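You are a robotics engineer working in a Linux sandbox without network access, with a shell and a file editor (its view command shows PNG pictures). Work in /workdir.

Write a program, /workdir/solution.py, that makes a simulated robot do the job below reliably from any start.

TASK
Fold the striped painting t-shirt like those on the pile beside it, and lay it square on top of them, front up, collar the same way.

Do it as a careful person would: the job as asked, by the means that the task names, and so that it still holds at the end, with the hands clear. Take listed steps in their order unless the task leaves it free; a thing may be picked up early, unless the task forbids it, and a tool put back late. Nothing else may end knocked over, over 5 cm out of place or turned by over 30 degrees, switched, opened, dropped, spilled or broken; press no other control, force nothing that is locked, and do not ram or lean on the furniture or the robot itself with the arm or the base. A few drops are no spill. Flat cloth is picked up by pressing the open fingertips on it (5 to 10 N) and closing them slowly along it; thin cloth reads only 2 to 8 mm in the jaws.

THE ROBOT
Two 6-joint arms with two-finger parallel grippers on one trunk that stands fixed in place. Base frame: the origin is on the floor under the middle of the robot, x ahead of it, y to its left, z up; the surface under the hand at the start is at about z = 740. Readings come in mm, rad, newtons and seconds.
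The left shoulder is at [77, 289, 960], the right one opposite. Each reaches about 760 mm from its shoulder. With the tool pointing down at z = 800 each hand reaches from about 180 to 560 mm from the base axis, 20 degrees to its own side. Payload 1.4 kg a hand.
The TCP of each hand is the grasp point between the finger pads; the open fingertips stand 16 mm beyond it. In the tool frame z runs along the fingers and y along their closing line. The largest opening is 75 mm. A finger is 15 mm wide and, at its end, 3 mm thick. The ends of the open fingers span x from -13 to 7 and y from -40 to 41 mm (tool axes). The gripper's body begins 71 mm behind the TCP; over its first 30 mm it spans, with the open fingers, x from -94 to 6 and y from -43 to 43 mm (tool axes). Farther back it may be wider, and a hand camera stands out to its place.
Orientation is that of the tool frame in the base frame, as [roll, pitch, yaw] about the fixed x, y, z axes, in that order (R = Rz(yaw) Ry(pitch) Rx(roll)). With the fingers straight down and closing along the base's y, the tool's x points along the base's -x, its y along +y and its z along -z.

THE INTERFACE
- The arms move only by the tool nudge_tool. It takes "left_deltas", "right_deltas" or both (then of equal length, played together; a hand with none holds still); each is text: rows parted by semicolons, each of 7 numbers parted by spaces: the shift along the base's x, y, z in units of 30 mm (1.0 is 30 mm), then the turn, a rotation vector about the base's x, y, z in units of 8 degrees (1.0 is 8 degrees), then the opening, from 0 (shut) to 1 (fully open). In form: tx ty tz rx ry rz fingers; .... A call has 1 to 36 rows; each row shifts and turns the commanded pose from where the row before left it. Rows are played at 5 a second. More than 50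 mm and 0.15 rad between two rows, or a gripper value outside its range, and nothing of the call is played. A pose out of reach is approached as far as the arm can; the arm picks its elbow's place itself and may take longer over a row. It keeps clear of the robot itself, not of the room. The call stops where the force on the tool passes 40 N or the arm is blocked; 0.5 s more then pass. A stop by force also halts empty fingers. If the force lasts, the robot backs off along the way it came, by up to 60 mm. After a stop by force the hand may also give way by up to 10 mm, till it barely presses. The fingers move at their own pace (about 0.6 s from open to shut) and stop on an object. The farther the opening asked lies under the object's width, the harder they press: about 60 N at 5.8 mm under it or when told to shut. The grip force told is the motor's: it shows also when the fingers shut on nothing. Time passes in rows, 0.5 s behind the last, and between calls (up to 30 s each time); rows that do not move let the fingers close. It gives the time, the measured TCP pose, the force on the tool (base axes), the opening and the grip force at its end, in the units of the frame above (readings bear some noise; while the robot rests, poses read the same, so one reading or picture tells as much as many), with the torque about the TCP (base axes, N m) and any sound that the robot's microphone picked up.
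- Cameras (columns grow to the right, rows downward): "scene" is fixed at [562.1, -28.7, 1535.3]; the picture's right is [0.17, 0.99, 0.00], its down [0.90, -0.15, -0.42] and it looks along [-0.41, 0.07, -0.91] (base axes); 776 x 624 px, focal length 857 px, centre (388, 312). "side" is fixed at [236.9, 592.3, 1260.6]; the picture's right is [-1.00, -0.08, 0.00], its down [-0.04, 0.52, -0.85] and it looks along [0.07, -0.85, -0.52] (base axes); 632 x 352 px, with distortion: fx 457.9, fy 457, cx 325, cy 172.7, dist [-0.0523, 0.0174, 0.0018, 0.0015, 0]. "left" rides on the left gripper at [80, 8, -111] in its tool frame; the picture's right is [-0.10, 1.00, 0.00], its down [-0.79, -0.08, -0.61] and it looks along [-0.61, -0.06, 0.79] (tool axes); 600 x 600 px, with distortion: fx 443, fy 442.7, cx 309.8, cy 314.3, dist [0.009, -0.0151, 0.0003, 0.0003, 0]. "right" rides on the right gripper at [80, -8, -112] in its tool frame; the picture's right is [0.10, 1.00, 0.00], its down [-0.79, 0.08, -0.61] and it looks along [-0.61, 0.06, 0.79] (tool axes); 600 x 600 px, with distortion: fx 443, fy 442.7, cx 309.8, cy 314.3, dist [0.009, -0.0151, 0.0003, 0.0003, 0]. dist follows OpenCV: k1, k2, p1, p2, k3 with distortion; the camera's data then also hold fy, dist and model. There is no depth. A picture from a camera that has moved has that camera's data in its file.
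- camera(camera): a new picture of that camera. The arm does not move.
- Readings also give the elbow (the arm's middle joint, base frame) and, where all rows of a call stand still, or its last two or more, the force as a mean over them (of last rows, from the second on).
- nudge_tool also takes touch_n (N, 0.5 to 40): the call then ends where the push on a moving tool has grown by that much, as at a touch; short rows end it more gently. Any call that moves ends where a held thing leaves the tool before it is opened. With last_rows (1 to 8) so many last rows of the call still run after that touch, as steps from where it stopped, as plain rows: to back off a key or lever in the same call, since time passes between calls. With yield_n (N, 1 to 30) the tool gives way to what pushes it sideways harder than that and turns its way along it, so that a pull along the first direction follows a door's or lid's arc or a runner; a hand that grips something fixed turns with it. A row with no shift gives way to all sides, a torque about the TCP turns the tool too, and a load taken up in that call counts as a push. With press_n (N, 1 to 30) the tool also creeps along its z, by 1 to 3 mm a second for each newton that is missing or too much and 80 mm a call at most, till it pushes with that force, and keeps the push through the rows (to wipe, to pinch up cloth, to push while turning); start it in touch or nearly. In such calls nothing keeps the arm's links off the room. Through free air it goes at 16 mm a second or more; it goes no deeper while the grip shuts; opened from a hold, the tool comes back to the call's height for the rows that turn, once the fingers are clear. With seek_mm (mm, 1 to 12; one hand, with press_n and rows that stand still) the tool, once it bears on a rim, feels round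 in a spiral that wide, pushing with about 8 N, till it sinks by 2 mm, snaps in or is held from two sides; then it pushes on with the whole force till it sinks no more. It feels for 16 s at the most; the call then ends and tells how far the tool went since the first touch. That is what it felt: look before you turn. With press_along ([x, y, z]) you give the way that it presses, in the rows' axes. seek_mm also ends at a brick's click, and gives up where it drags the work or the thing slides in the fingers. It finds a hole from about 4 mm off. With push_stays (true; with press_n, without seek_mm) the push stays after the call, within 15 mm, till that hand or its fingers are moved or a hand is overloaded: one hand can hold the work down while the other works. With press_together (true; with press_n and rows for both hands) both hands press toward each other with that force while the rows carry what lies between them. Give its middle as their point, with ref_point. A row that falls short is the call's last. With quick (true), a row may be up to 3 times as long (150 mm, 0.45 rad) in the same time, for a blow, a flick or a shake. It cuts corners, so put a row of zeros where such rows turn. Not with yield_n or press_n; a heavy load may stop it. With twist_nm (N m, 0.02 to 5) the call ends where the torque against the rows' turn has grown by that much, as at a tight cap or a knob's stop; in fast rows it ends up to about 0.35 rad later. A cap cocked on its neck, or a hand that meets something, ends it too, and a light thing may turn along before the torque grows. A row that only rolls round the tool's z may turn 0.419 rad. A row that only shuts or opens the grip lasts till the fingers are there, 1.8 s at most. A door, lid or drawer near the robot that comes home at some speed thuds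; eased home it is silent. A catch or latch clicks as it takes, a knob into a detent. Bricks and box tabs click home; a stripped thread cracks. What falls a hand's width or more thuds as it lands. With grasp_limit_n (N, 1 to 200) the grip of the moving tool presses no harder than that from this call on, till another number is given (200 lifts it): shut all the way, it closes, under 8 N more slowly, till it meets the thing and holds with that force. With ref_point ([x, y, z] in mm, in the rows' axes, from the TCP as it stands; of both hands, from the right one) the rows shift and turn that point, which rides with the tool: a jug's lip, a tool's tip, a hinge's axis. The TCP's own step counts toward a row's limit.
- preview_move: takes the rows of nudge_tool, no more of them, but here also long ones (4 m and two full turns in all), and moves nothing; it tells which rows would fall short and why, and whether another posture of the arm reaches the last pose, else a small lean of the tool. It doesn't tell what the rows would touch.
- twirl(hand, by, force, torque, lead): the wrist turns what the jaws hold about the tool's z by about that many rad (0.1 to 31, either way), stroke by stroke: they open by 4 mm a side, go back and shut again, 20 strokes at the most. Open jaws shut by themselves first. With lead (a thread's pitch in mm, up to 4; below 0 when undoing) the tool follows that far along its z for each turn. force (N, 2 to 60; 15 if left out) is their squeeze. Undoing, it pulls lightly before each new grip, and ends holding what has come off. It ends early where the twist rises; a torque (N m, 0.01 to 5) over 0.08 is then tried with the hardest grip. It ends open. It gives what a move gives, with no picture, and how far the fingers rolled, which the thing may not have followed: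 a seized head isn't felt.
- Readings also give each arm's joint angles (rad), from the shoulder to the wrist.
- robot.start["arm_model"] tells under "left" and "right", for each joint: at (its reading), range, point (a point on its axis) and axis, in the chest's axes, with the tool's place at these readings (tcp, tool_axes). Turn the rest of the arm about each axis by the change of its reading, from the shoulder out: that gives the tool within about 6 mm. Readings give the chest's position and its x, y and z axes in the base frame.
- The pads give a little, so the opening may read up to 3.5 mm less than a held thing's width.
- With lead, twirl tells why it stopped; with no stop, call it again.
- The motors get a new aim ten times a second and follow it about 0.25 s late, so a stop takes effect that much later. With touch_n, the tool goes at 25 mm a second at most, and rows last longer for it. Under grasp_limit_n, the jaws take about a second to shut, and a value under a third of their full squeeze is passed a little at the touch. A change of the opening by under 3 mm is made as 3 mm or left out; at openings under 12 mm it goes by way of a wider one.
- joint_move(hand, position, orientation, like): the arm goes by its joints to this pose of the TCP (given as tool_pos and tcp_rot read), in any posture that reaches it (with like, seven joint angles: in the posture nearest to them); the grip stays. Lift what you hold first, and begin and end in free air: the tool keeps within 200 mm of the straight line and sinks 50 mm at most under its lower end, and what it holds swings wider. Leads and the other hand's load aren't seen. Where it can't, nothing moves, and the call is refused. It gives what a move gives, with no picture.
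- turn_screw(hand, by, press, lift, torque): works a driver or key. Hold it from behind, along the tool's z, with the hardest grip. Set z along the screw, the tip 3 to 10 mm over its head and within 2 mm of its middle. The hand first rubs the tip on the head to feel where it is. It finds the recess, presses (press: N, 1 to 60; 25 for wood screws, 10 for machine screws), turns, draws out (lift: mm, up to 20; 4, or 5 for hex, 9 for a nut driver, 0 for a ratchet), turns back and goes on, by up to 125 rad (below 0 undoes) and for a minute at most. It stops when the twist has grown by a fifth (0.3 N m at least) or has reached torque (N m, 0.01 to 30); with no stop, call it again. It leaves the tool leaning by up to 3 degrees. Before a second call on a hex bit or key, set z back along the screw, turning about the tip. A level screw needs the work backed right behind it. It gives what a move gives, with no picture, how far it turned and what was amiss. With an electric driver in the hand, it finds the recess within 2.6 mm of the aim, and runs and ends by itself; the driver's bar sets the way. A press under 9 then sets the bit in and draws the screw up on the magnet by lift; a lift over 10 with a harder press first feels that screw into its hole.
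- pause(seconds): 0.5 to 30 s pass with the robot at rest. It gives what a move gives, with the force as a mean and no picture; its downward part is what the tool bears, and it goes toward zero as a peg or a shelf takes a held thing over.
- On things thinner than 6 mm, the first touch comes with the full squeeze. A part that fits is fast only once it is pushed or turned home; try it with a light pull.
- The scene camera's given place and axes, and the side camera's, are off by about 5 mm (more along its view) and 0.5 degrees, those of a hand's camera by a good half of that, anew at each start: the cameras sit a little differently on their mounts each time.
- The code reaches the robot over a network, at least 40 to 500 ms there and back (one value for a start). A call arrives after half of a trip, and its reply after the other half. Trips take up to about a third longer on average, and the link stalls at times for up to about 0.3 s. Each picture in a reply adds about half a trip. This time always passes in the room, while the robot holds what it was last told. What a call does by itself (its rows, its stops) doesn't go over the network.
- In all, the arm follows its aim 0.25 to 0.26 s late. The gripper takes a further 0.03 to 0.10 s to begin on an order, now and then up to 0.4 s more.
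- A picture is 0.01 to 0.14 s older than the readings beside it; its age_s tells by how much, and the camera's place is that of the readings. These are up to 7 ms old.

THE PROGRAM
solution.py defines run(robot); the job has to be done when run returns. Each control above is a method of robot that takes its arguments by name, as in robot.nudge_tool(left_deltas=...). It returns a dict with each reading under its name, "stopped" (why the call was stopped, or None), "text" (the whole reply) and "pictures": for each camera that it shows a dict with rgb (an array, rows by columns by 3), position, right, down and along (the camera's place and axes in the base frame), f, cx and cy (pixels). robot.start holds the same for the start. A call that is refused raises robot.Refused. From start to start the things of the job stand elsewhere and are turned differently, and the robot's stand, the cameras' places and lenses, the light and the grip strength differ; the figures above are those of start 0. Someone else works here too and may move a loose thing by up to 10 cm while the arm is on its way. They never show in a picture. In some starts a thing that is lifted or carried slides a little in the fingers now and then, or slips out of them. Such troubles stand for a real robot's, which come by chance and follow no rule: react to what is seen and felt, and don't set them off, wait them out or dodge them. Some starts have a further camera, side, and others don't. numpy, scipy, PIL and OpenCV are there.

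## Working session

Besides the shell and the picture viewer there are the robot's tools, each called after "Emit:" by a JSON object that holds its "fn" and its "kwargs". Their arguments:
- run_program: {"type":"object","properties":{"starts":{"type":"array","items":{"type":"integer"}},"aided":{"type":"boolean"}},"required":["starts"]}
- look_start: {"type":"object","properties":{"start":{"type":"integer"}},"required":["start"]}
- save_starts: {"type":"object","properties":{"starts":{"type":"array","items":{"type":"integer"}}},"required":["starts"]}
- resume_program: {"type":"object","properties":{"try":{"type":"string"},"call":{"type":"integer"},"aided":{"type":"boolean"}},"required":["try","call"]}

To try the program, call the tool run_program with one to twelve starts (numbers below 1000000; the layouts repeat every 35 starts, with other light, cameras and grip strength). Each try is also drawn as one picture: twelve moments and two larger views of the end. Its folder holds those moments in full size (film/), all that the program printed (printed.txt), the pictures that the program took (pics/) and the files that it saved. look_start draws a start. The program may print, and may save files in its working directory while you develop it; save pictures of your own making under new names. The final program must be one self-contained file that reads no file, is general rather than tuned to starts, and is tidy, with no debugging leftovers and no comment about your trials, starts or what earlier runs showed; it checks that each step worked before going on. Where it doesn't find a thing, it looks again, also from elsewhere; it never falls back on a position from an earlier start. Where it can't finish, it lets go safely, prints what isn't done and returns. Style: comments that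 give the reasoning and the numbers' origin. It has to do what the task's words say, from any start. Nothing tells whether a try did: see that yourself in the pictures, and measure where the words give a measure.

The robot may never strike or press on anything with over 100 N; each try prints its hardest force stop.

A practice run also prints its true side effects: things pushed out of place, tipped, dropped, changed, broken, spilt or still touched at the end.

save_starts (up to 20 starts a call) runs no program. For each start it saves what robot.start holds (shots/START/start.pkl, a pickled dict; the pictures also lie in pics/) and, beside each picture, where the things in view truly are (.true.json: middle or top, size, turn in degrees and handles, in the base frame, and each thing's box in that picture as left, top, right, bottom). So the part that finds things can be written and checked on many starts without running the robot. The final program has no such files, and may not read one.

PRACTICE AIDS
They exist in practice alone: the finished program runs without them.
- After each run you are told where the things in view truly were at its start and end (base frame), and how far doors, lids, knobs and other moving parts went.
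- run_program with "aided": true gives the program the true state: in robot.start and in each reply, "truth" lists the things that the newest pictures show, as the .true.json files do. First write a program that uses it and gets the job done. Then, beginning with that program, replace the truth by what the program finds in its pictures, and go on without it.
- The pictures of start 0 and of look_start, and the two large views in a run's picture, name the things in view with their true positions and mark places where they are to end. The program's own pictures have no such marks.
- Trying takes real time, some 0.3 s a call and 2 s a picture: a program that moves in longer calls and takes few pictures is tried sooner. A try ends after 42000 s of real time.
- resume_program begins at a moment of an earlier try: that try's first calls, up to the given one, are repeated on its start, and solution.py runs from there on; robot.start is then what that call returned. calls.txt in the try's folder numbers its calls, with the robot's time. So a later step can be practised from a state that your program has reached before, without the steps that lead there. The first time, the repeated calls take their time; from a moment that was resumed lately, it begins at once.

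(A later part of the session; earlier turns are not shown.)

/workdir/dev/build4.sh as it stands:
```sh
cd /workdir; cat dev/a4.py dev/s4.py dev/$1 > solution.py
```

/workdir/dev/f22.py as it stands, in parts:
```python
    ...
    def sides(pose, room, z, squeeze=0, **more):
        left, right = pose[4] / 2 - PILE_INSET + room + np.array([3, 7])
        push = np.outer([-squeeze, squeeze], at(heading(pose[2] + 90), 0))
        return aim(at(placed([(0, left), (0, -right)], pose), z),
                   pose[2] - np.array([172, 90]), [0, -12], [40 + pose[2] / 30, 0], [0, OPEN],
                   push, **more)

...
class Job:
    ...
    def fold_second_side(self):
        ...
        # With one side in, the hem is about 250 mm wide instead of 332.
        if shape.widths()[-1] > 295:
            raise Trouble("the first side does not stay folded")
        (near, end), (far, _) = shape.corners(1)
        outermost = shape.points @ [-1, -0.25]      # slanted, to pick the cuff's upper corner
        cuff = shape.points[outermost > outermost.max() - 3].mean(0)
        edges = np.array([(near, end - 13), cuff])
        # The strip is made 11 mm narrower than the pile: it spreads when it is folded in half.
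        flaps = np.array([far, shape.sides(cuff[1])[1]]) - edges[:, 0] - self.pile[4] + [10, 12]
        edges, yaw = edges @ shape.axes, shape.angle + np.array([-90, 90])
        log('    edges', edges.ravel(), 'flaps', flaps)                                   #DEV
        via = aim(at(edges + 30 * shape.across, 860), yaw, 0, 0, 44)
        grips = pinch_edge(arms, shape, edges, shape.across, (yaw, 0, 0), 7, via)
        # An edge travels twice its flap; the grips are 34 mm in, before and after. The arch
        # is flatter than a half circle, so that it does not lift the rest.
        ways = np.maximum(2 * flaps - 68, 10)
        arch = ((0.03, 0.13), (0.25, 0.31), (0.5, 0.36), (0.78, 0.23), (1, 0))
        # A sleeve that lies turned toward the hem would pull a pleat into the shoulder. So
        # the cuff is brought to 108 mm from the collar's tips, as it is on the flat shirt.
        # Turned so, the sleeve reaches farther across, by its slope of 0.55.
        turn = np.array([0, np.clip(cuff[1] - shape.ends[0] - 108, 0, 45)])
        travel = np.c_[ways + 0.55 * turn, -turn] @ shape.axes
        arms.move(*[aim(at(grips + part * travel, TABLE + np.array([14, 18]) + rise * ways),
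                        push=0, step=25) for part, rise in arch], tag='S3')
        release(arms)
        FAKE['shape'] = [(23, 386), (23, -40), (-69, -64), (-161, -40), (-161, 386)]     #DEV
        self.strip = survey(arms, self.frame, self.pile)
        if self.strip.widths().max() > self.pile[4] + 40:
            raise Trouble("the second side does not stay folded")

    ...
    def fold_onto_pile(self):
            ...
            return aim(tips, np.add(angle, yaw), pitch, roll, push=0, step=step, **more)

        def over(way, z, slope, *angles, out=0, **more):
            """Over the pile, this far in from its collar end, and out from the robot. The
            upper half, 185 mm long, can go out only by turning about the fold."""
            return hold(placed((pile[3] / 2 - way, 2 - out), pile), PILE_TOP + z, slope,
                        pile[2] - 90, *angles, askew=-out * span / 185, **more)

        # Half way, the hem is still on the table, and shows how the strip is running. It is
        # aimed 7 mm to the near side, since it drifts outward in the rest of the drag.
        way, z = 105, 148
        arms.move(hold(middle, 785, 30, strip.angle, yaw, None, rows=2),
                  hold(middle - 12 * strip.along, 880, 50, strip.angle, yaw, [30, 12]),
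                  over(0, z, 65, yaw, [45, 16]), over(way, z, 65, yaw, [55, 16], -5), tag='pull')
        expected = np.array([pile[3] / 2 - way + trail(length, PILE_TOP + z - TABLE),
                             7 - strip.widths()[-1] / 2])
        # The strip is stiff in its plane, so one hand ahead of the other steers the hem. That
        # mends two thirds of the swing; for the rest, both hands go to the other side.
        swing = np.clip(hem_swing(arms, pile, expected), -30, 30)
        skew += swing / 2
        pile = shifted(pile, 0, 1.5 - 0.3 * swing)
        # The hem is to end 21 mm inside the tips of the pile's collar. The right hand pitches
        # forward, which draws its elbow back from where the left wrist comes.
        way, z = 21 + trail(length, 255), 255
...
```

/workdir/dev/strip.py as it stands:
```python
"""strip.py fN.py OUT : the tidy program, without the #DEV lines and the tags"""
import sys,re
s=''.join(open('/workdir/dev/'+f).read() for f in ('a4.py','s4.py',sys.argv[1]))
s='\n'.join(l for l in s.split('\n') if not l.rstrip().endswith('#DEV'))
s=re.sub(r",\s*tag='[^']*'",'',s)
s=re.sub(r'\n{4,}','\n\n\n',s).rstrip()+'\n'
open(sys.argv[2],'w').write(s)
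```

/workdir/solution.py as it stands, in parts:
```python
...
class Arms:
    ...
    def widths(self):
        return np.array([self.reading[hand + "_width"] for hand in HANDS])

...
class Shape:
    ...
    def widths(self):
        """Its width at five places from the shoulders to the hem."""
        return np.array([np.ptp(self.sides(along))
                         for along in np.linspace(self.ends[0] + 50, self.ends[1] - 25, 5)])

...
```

View /tmp/a.png

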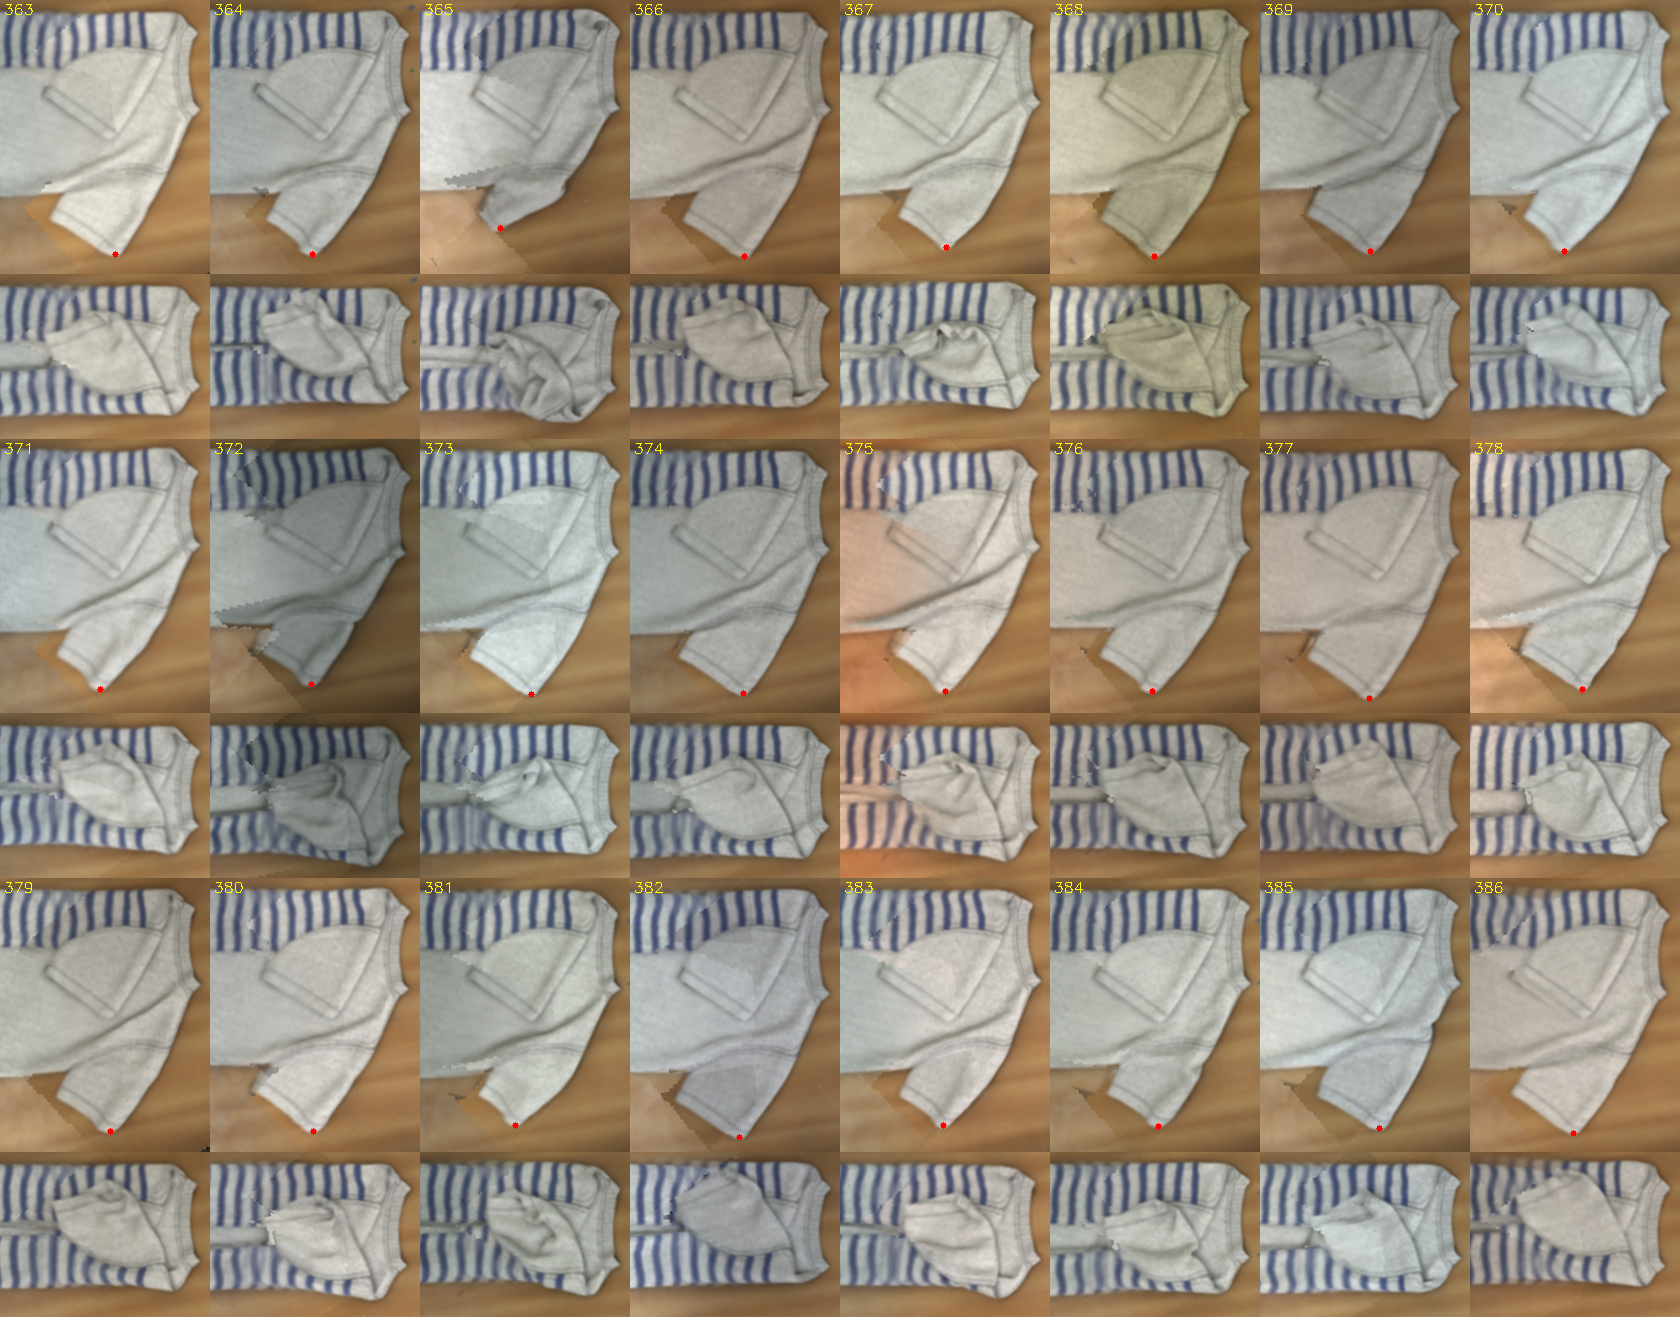

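```bash
cd /workdir; cp dev/f22.py dev/f23.py; python3 - <<'E'
p='dev/f23.py'; s=open(p).read()
def rep(a,b):
    global s
    assert s.count(a)==1,(s.count(a),a); s=s.replace(a,b)
rep("""        flaps = np.array([far, shape.sides(cuff[1])[1]]) - edges[:, 0] - self.pile[4] + [10, 12]
""","""        reaches = np.array([far, shape.sides(cuff[1])[1]]) - edges[:, 0]
        flaps = reaches - self.pile[4] + [10, 12]
""")
rep("""        # Turned so, the sleeve reaches farther across, by its slope of 0.55.
""","""        # Turned so, the sleeve reaches farther across, by its slope of 0.55, but no farther
        # than a smooth one does: 328 mm from the first fold.
""")
rep("""        travel = np.c_[ways + 0.55 * turn, -turn] @ shape.axes
""","""        travel = np.c_[ways + np.minimum(0.55 * turn, 328 - reaches), -turn] @ shape.axes
""")
rep("""        # Half way, the hem is still on the table, and shows how the strip is running. It is
        # aimed 7 mm to the near side, since it drifts outward in the rest of the drag.
""","""        # Half way, the hem is still on the table, and shows how the strip is running. Its far
        # corner is aimed 15 mm inside the pile's edge: it drifts and spreads outward after this.
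""")
rep("7 - strip.widths()[-1] / 2])","15 - pile[4] / 2])")
open(p,'w').write(s)
E
diff dev/f22.py dev/f23.py; bash dev/build4.sh f23.py; timeout 200 python3 dev/dry3.py 2 '!!|FAILED|TROUBLE' 2>/dev/null | tail -8; python3 dev/strip.py f23.py solution.py; cp solution.py dev/final_v6.py; diff dev/final_v5.py solution.py; python3 -m py_compile solution.py; awk 'length>100' solution.py; grep -nE 'DEV|open\(|truth' solution.py
```

```text
504c504,505
<         flaps = np.array([far, shape.sides(cuff[1])[1]]) - edges[:, 0] - self.pile[4] + [10, 12]
---
>         reaches = np.array([far, shape.sides(cuff[1])[1]]) - edges[:, 0]
>         flaps = reaches - self.pile[4] + [10, 12]
515c516,517
<         # Turned so, the sleeve reaches farther across, by its slope of 0.55.
---
>         # Turned so, the sleeve reaches farther across, by its slope of 0.55, but no farther
>         # than a smooth one does: 328 mm from the first fold.
517c519
<         travel = np.c_[ways + 0.55 * turn, -turn] @ shape.axes
---
>         travel = np.c_[ways + np.minimum(0.55 * turn, 328 - reaches), -turn] @ shape.axes
602,603c604,605
<         # Half way, the hem is still on the table, and shows how the strip is running. It is
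<         # aimed 7 mm to the near side, since it drifts outward in the rest of the drag.
---
>         # Half way, the hem is still on the table, and shows how the strip is running. Its far
>         # corner is aimed 15 mm inside the pile's edge: it drifts and spreads outward after this.
609c611
<                              7 - strip.widths()[-1] / 2])
---
>                              15 - pile[4] / 2])
2 time 232 cpu 8.1
1074c1074,1075
<         flaps = np.array([far, shape.sides(cuff[1])[1]]) - edges[:, 0] - self.pile[4] + [10, 12]
---
>         reaches = np.array([far, shape.sides(cuff[1])[1]]) - edges[:, 0]
>         flaps = reaches - self.pile[4] + [10, 12]
1084c1085,1086
<         # Turned so, the sleeve reaches farther across, by its slope of 0.55.
---
>         # Turned so, the sleeve reaches farther across, by its slope of 0.55, but no farther
>         # than a smooth one does: 328 mm from the first fold.
1086c1088
<         travel = np.c_[ways + 0.55 * turn, -turn] @ shape.axes
---
>         travel = np.c_[ways + np.minimum(0.55 * turn, 328 - reaches), -turn] @ shape.axes
1167,1168c1169,1170
<         # Half way, the hem is still on the table, and shows how the strip is running. It is
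<         # aimed 7 mm to the near side, since it drifts outward in the rest of the drag.
---
>         # Half way, the hem is still on the table, and shows how the strip is running. Its far
>         # corner is aimed 15 mm inside the pile's edge: it drifts and spreads outward after this.
1174c1176
<                              7 - strip.widths()[-1] / 2])
---
>                              15 - pile[4] / 2])
```

Emit:
{"fn": "run_program", "kwargs": {"starts": [387,388,389,390,391,392]}}

```text
start 387: the program ran to its end; ended at 232 s after 148 calls; force stops 0; side effects: none; picture: runs/041_start387/film.png
truly, at the start (base frame, mm): striped t-shirt middle [430.0, 9.0, 742.0], its own corners (two of the hem, then the upper outer ends) [[232.0, 214.0, 742.0], [172.0, -113.0, 742.0], [497.0, -260.0, 743.0], [588.0, 236.0, 743.0]], the middle of its top edge [630.0, -28.0, 742.0], 100% lying open; folded striped t-shirt middle [330.0, -475.0, 771.0], turned -89.0 degrees; folded striped t-shirt middle [340.0, -471.0, 750.0], turned -91.0 degrees
truly, at the end (base frame, mm): striped t-shirt middle [333.0, -477.0, 795.0], its own corners (two of the hem, then the upper outer ends) [[432.0, -454.0, 793.0], [417.0, -476.0, 793.0], [335.0, -431.0, 800.0], [395.0, -435.0, 791.0]], the middle of its top edge [439.0, -477.0, 792.0], 26% lying open; folded striped t-shirt middle [334.0, -474.0, 771.0], turned -90.0 degrees; folded striped t-shirt middle [348.0, -479.0, 750.0], turned -91.0 degrees

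start 388: the program ran to its end; ended at 259 s after 164 calls; force stops 0; side effects: none; picture: runs/041_start388/film.png
truly, at the start (base frame, mm): striped t-shirt middle [484.0, -62.0, 742.0], its own corners (two of the hem, then the upper outer ends) [[239.0, 83.0, 742.0], [268.0, -249.0, 742.0], [621.0, -304.0, 743.0], [576.0, 199.0, 743.0]], the middle of its top edge [686.0, -44.0, 742.0], 100% lying open; folded striped t-shirt middle [380.0, -475.0, 771.0], turned -89.0 degrees; folded striped t-shirt middle [390.0, -471.0, 750.0], turned -91.0 degrees
truly, at the end (base frame, mm): striped t-shirt middle [387.0, -472.0, 794.0], its own corners (two of the hem, then the upper outer ends) [[469.0, -444.0, 789.0], [465.0, -478.0, 791.0], [429.0, -414.0, 807.0], [423.0, -461.0, 794.0]], the middle of its top edge [499.0, -469.0, 772.0], 29% lying open; folded striped t-shirt middle [380.0, -476.0, 771.0], turned -89.0 degrees; folded striped t-shirt middle [395.0, -478.0, 750.0], turned -91.0 degrees

start 389: the program ran to its end; ended at 250 s after 175 calls; force stops 0; side effects: none; picture: runs/041_start389/film.png
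truly, at the start (base frame, mm): striped t-shirt middle [473.0, 106.0, 742.0], its own corners (two of the hem, then the upper outer ends) [[222.0, 242.0, 742.0], [265.0, -89.0, 742.0], [619.0, -130.0, 743.0], [555.0, 371.0, 743.0]], the middle of its top edge [674.0, 132.0, 742.0], 100% lying open; folded striped t-shirt middle [330.0, -375.0, 771.0], turned -89.0 degrees; folded striped t-shirt middle [340.0, -371.0, 750.0], turned -91.0 degrees
truly, at the end (base frame, mm): striped t-shirt middle [326.0, -378.0, 795.0], its own corners (two of the hem, then the upper outer ends) [[419.0, -351.0, 792.0], [420.0, -388.0, 789.0], [341.0, -315.0, 803.0], [362.0, -350.0, 795.0]], the middle of its top edge [435.0, -398.0, 788.0], 26% lying open; folded striped t-shirt middle [331.0, -381.0, 771.0], turned -90.0 degrees; folded striped t-shirt middle [345.0, -385.0, 750.0], turned -92.0 degrees

start 390: the program ran to its end; ended at 248 s after 174 calls; force stops 0; side effects: none; picture: runs/041_start390/film.png
truly, at the start (base frame, mm): striped t-shirt middle [455.0, 38.0, 742.0], its own corners (two of the hem, then the upper outer ends) [[176.0, 98.0, 742.0], [308.0, -207.0, 742.0], [660.0, -149.0, 743.0], [460.0, 315.0, 743.0]], the middle of its top edge [641.0, 118.0, 742.0], 100% lying open; folded striped t-shirt middle [330.0, -425.0, 771.0], turned -89.0 degrees; folded striped t-shirt middle [340.0, -421.0, 750.0], turned -91.0 degrees
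truly, at the end (base frame, mm): striped t-shirt middle [326.0, -420.0, 795.0], its own corners (two of the hem, then the upper outer ends) [[430.0, -383.0, 792.0], [399.0, -417.0, 789.0], [368.0, -369.0, 799.0], [359.0, -419.0, 786.0]], the middle of its top edge [436.0, -431.0, 792.0], 27% lying open; folded striped t-shirt middle [325.0, -427.0, 771.0], turned -92.0 degrees; folded striped t-shirt middle [338.0, -430.0, 750.0], turned -92.0 degrees

start 391: the program ran to its end; ended at 227 s after 163 calls; force stops 0; side effects: none; picture: runs/041_start391/film.png
truly, at the start (base frame, mm): striped t-shirt middle [442.0, 68.0, 742.0], its own corners (two of the hem, then the upper outer ends) [[208.0, 232.0, 742.0], [213.0, -101.0, 742.0], [560.0, -183.0, 743.0], [554.0, 322.0, 743.0]], the middle of its top edge [645.0, 71.0, 742.0], 100% lying open; folded striped t-shirt middle [330.0, -325.0, 771.0], turned -89.0 degrees; folded striped t-shirt middle [340.0, -321.0, 750.0], turned -91.0 degrees
truly, at the end (base frame, mm): striped t-shirt middle [320.0, -316.0, 795.0], its own corners (two of the hem, then the upper outer ends) [[409.0, -277.0, 792.0], [398.0, -310.0, 796.0], [366.0, -257.0, 799.0], [374.0, -275.0, 790.0]], the middle of its top edge [423.0, -333.0, 788.0], 25% lying open; folded striped t-shirt middle [318.0, -328.0, 771.0], turned -90.0 degrees; folded striped t-shirt middle [332.0, -332.0, 750.0], turned -92.0 degrees

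start 392: the program ran to its end; ended at 251 s after 158 calls; force stops 0; side effects: none; picture: runs/041_start392/film.png
truly, at the start (base frame, mm): striped t-shirt middle [446.0, 98.0, 742.0], its own corners (two of the hem, then the upper outer ends) [[186.0, 215.0, 742.0], [252.0, -111.0, 742.0], [609.0, -126.0, 743.0], [508.0, 369.0, 743.0]], the middle of its top edge [645.0, 139.0, 742.0], 100% lying open; folded striped t-shirt middle [330.0, -375.0, 771.0], turned -89.0 degrees; folded striped t-shirt middle [340.0, -371.0, 750.0], turned -91.0 degrees
truly, at the end (base frame, mm): striped t-shirt middle [332.0, -369.0, 794.0], its own corners (two of the hem, then the upper outer ends) [[422.0, -351.0, 791.0], [429.0, -383.0, 789.0], [365.0, -315.0, 804.0], [378.0, -336.0, 791.0]], the middle of its top edge [440.0, -375.0, 783.0], 28% lying open; folded striped t-shirt middle [326.0, -375.0, 771.0], turned -91.0 degrees; folded striped t-shirt middle [340.0, -378.0, 750.0], turned -91.0 degrees
```

```bash
cd /workdir
cat > /tmp/end.json <<E
{"387":[334,-474,-90],"388":[380,-476,-89],"389":[331,-381,-90],"390":[325,-427,-92],"391":[318,-328,-90],"392":[326,-375,-91]}
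E
for d in runs/041_*; do echo "$d: $(cat $d/printed.txt)"; done; ls -l --time-style=full-iso runs/041_*/film.png; python3 dev/measure.py runs/041_*; python3 dev/sidecheck.py runs/041_* >/dev/null; cmp solution.py dev/final_v6.py && echo same
```

```text
runs/041_start387: 
runs/041_start388: 
runs/041_start389: 
runs/041_start390: 
runs/041_start391: 
runs/041_start392: 
-rw-r--r-- 1 agent agent 1141698 1970-01-01 00:00:00.000000000 +0000 runs/041_start387/film.png
-rw-r--r-- 1 agent agent 1185686 1970-01-01 00:00:00.000000000 +0000 runs/041_start388/film.png
-rw-r--r-- 1 agent agent 1229306 1970-01-01 00:00:00.000000000 +0000 runs/041_start389/film.png
-rw-r--r-- 1 agent agent 1119903 1970-01-01 00:00:00.000000000 +0000 runs/041_start390/film.png
-rw-r--r-- 1 agent agent 1196314 1970-01-01 00:00:00.000000000 +0000 runs/041_start391/film.png
-rw-r--r-- 1 agent agent 1175200 1970-01-01 00:00:00.000000000 +0000 runs/041_start392/film.png
387 size 223 x 191 widths [172. 186. 186.] | beyond edge: collar -2 fold -5 left -1 right +4
388 size 232 x 204 widths [192. 198. 194.] | beyond edge: collar +16 fold -12 left +14 right +2
389 size 225 x 182 widths [152. 176. 180.] | beyond edge: collar +4 fold -8 left -6 right -1
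390 size 232 x 199 widths [183. 197. 193.] | beyond edge: collar +11 fold -8 left +17 right -7
391 size 224 x 186 widths [108. 182. 186.] | beyond edge: collar +6 fold -12 left +5 right -8
392 size 238 x 205 widths [190. 192. 196.] | beyond edge: collar +19 fold -10 left +17 right -1
same
```

View /tmp/a.png

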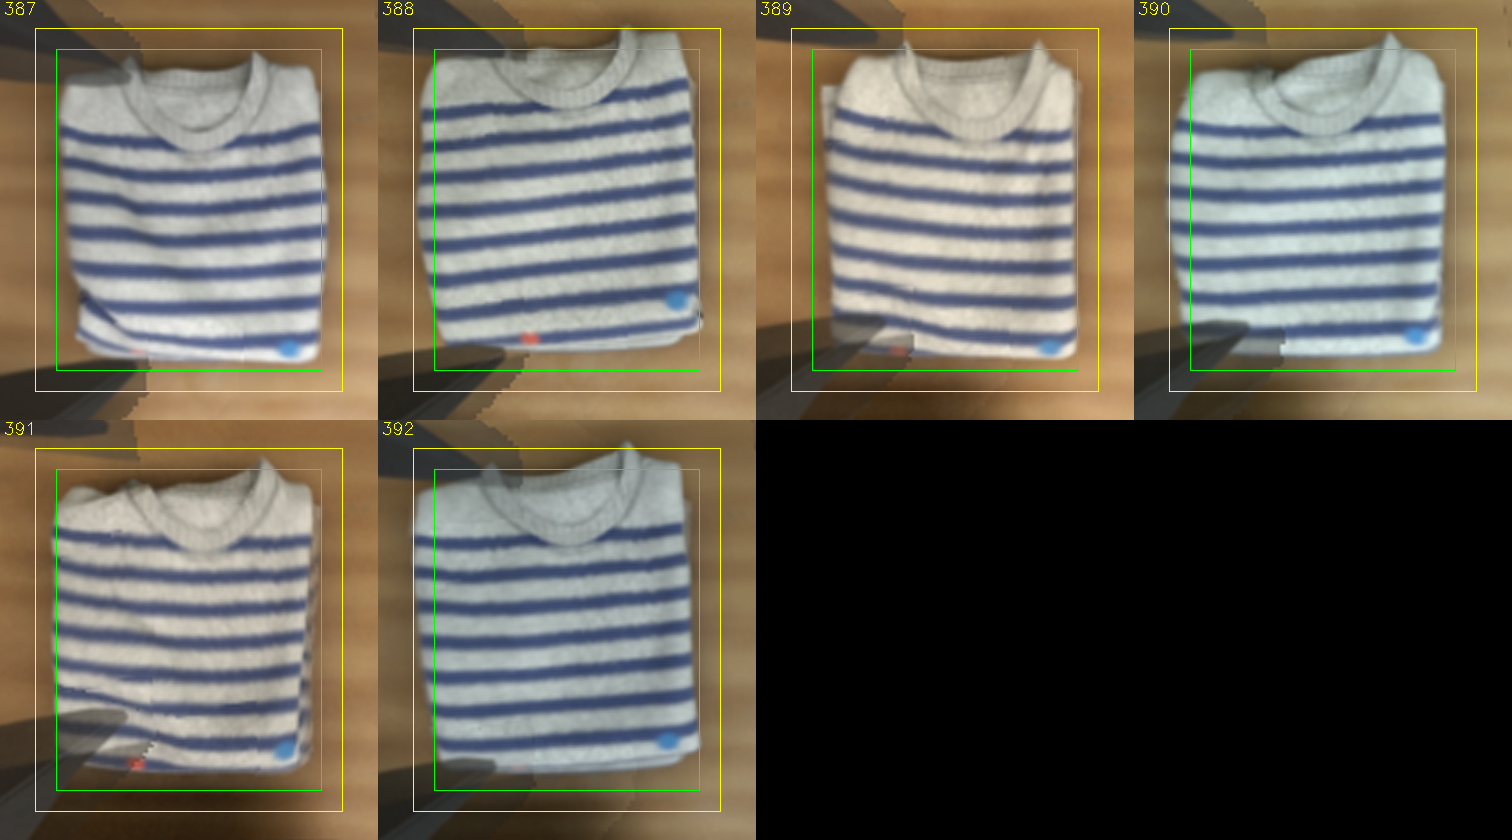

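View /tmp/c.png

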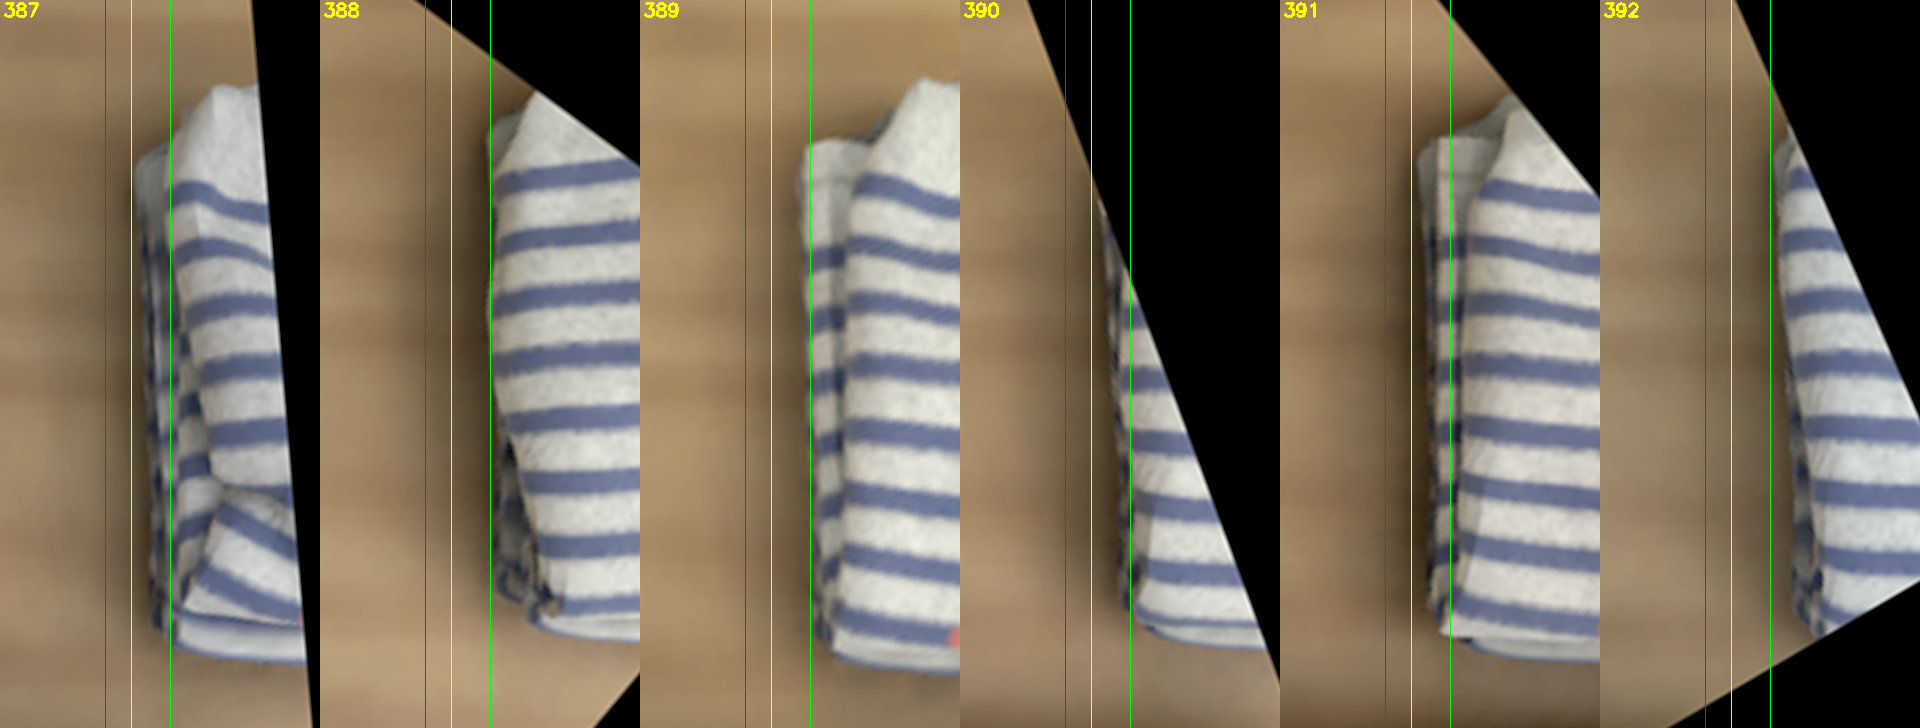

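```bash
cd /workdir; for d in runs/040_* runs/041_*; do echo "${d: -3} $(ls $d/pics | grep png | grep -v '^000' | sed 's/.*_\(.\).*/\1/' | tr -d '\n' | sed 's/lr/P/g') $(grep -ciE 'stop|refus|left the' $d/calls.txt)"; done; cmp solution.py dev/final_v6.py && echo final; for d in runs/041_*; do cmp $d/solution.py solution.py; done
```

```text
375 PPPrrPPPrrPPPPPPrrrrrrPrrrrrrrrrr 0
376 PPPrrPPPPPPrrrrrrPrrrrrrrrrr 0
377 PPPrrPPPrrPPPPPPrrrrrrPrrrrrrrrrr 0
378 PPPrrPPPPPPrrrrrrPrrrrrrrrrr 0
379 PPPrrPPPrrPPPPPPrrrrrrrrrrPrrrrrrrrrr 0
380 PPPrrPPPPPPrrrrrrPrrrrrrrrrr 0
381 PPPrrPPPrrPPPrrPPPrrPPPPPPrrrrrrPrrrrrrrrrr 0
382 PPPrrPPPPPPrrrrrrPrrrrrrrrrr 0
383 PPPrrPPPrrPPPPPPrrrrrrPrrrrrrrrrr 0
384 PPPrrPPPrrPPPPPPrrrrrrrrPrrrrrrrrrrrrr 0
385 PPPrrPPPrrPPPPPPrrrrrrPrrrrrrrrrr 0
386 PPPrrPPPPPPrrrrrrPrrrrrrrrrr 0
387 PPPrrPPPPPPrrrrrrPrrrrrrrrrr 0
388 PPPrrPPPrrPPPPPPrrrrrrPrrrrrrrrrr 0
389 PPPrrPPPrrPPPrrPPPPPPrrrrrrPrrrrrrrrrr 0
390 PPPrrPPPrrPPPPPPrrrrrrPrrrrrrrrrr 0
391 PPPrrPPPrrPPPPPPrrrrrrPrrrrrrrrrr 0
392 PPPrrPPPrrPPPPPPrrrrrrPrrrrrrrrrr 0
final
```

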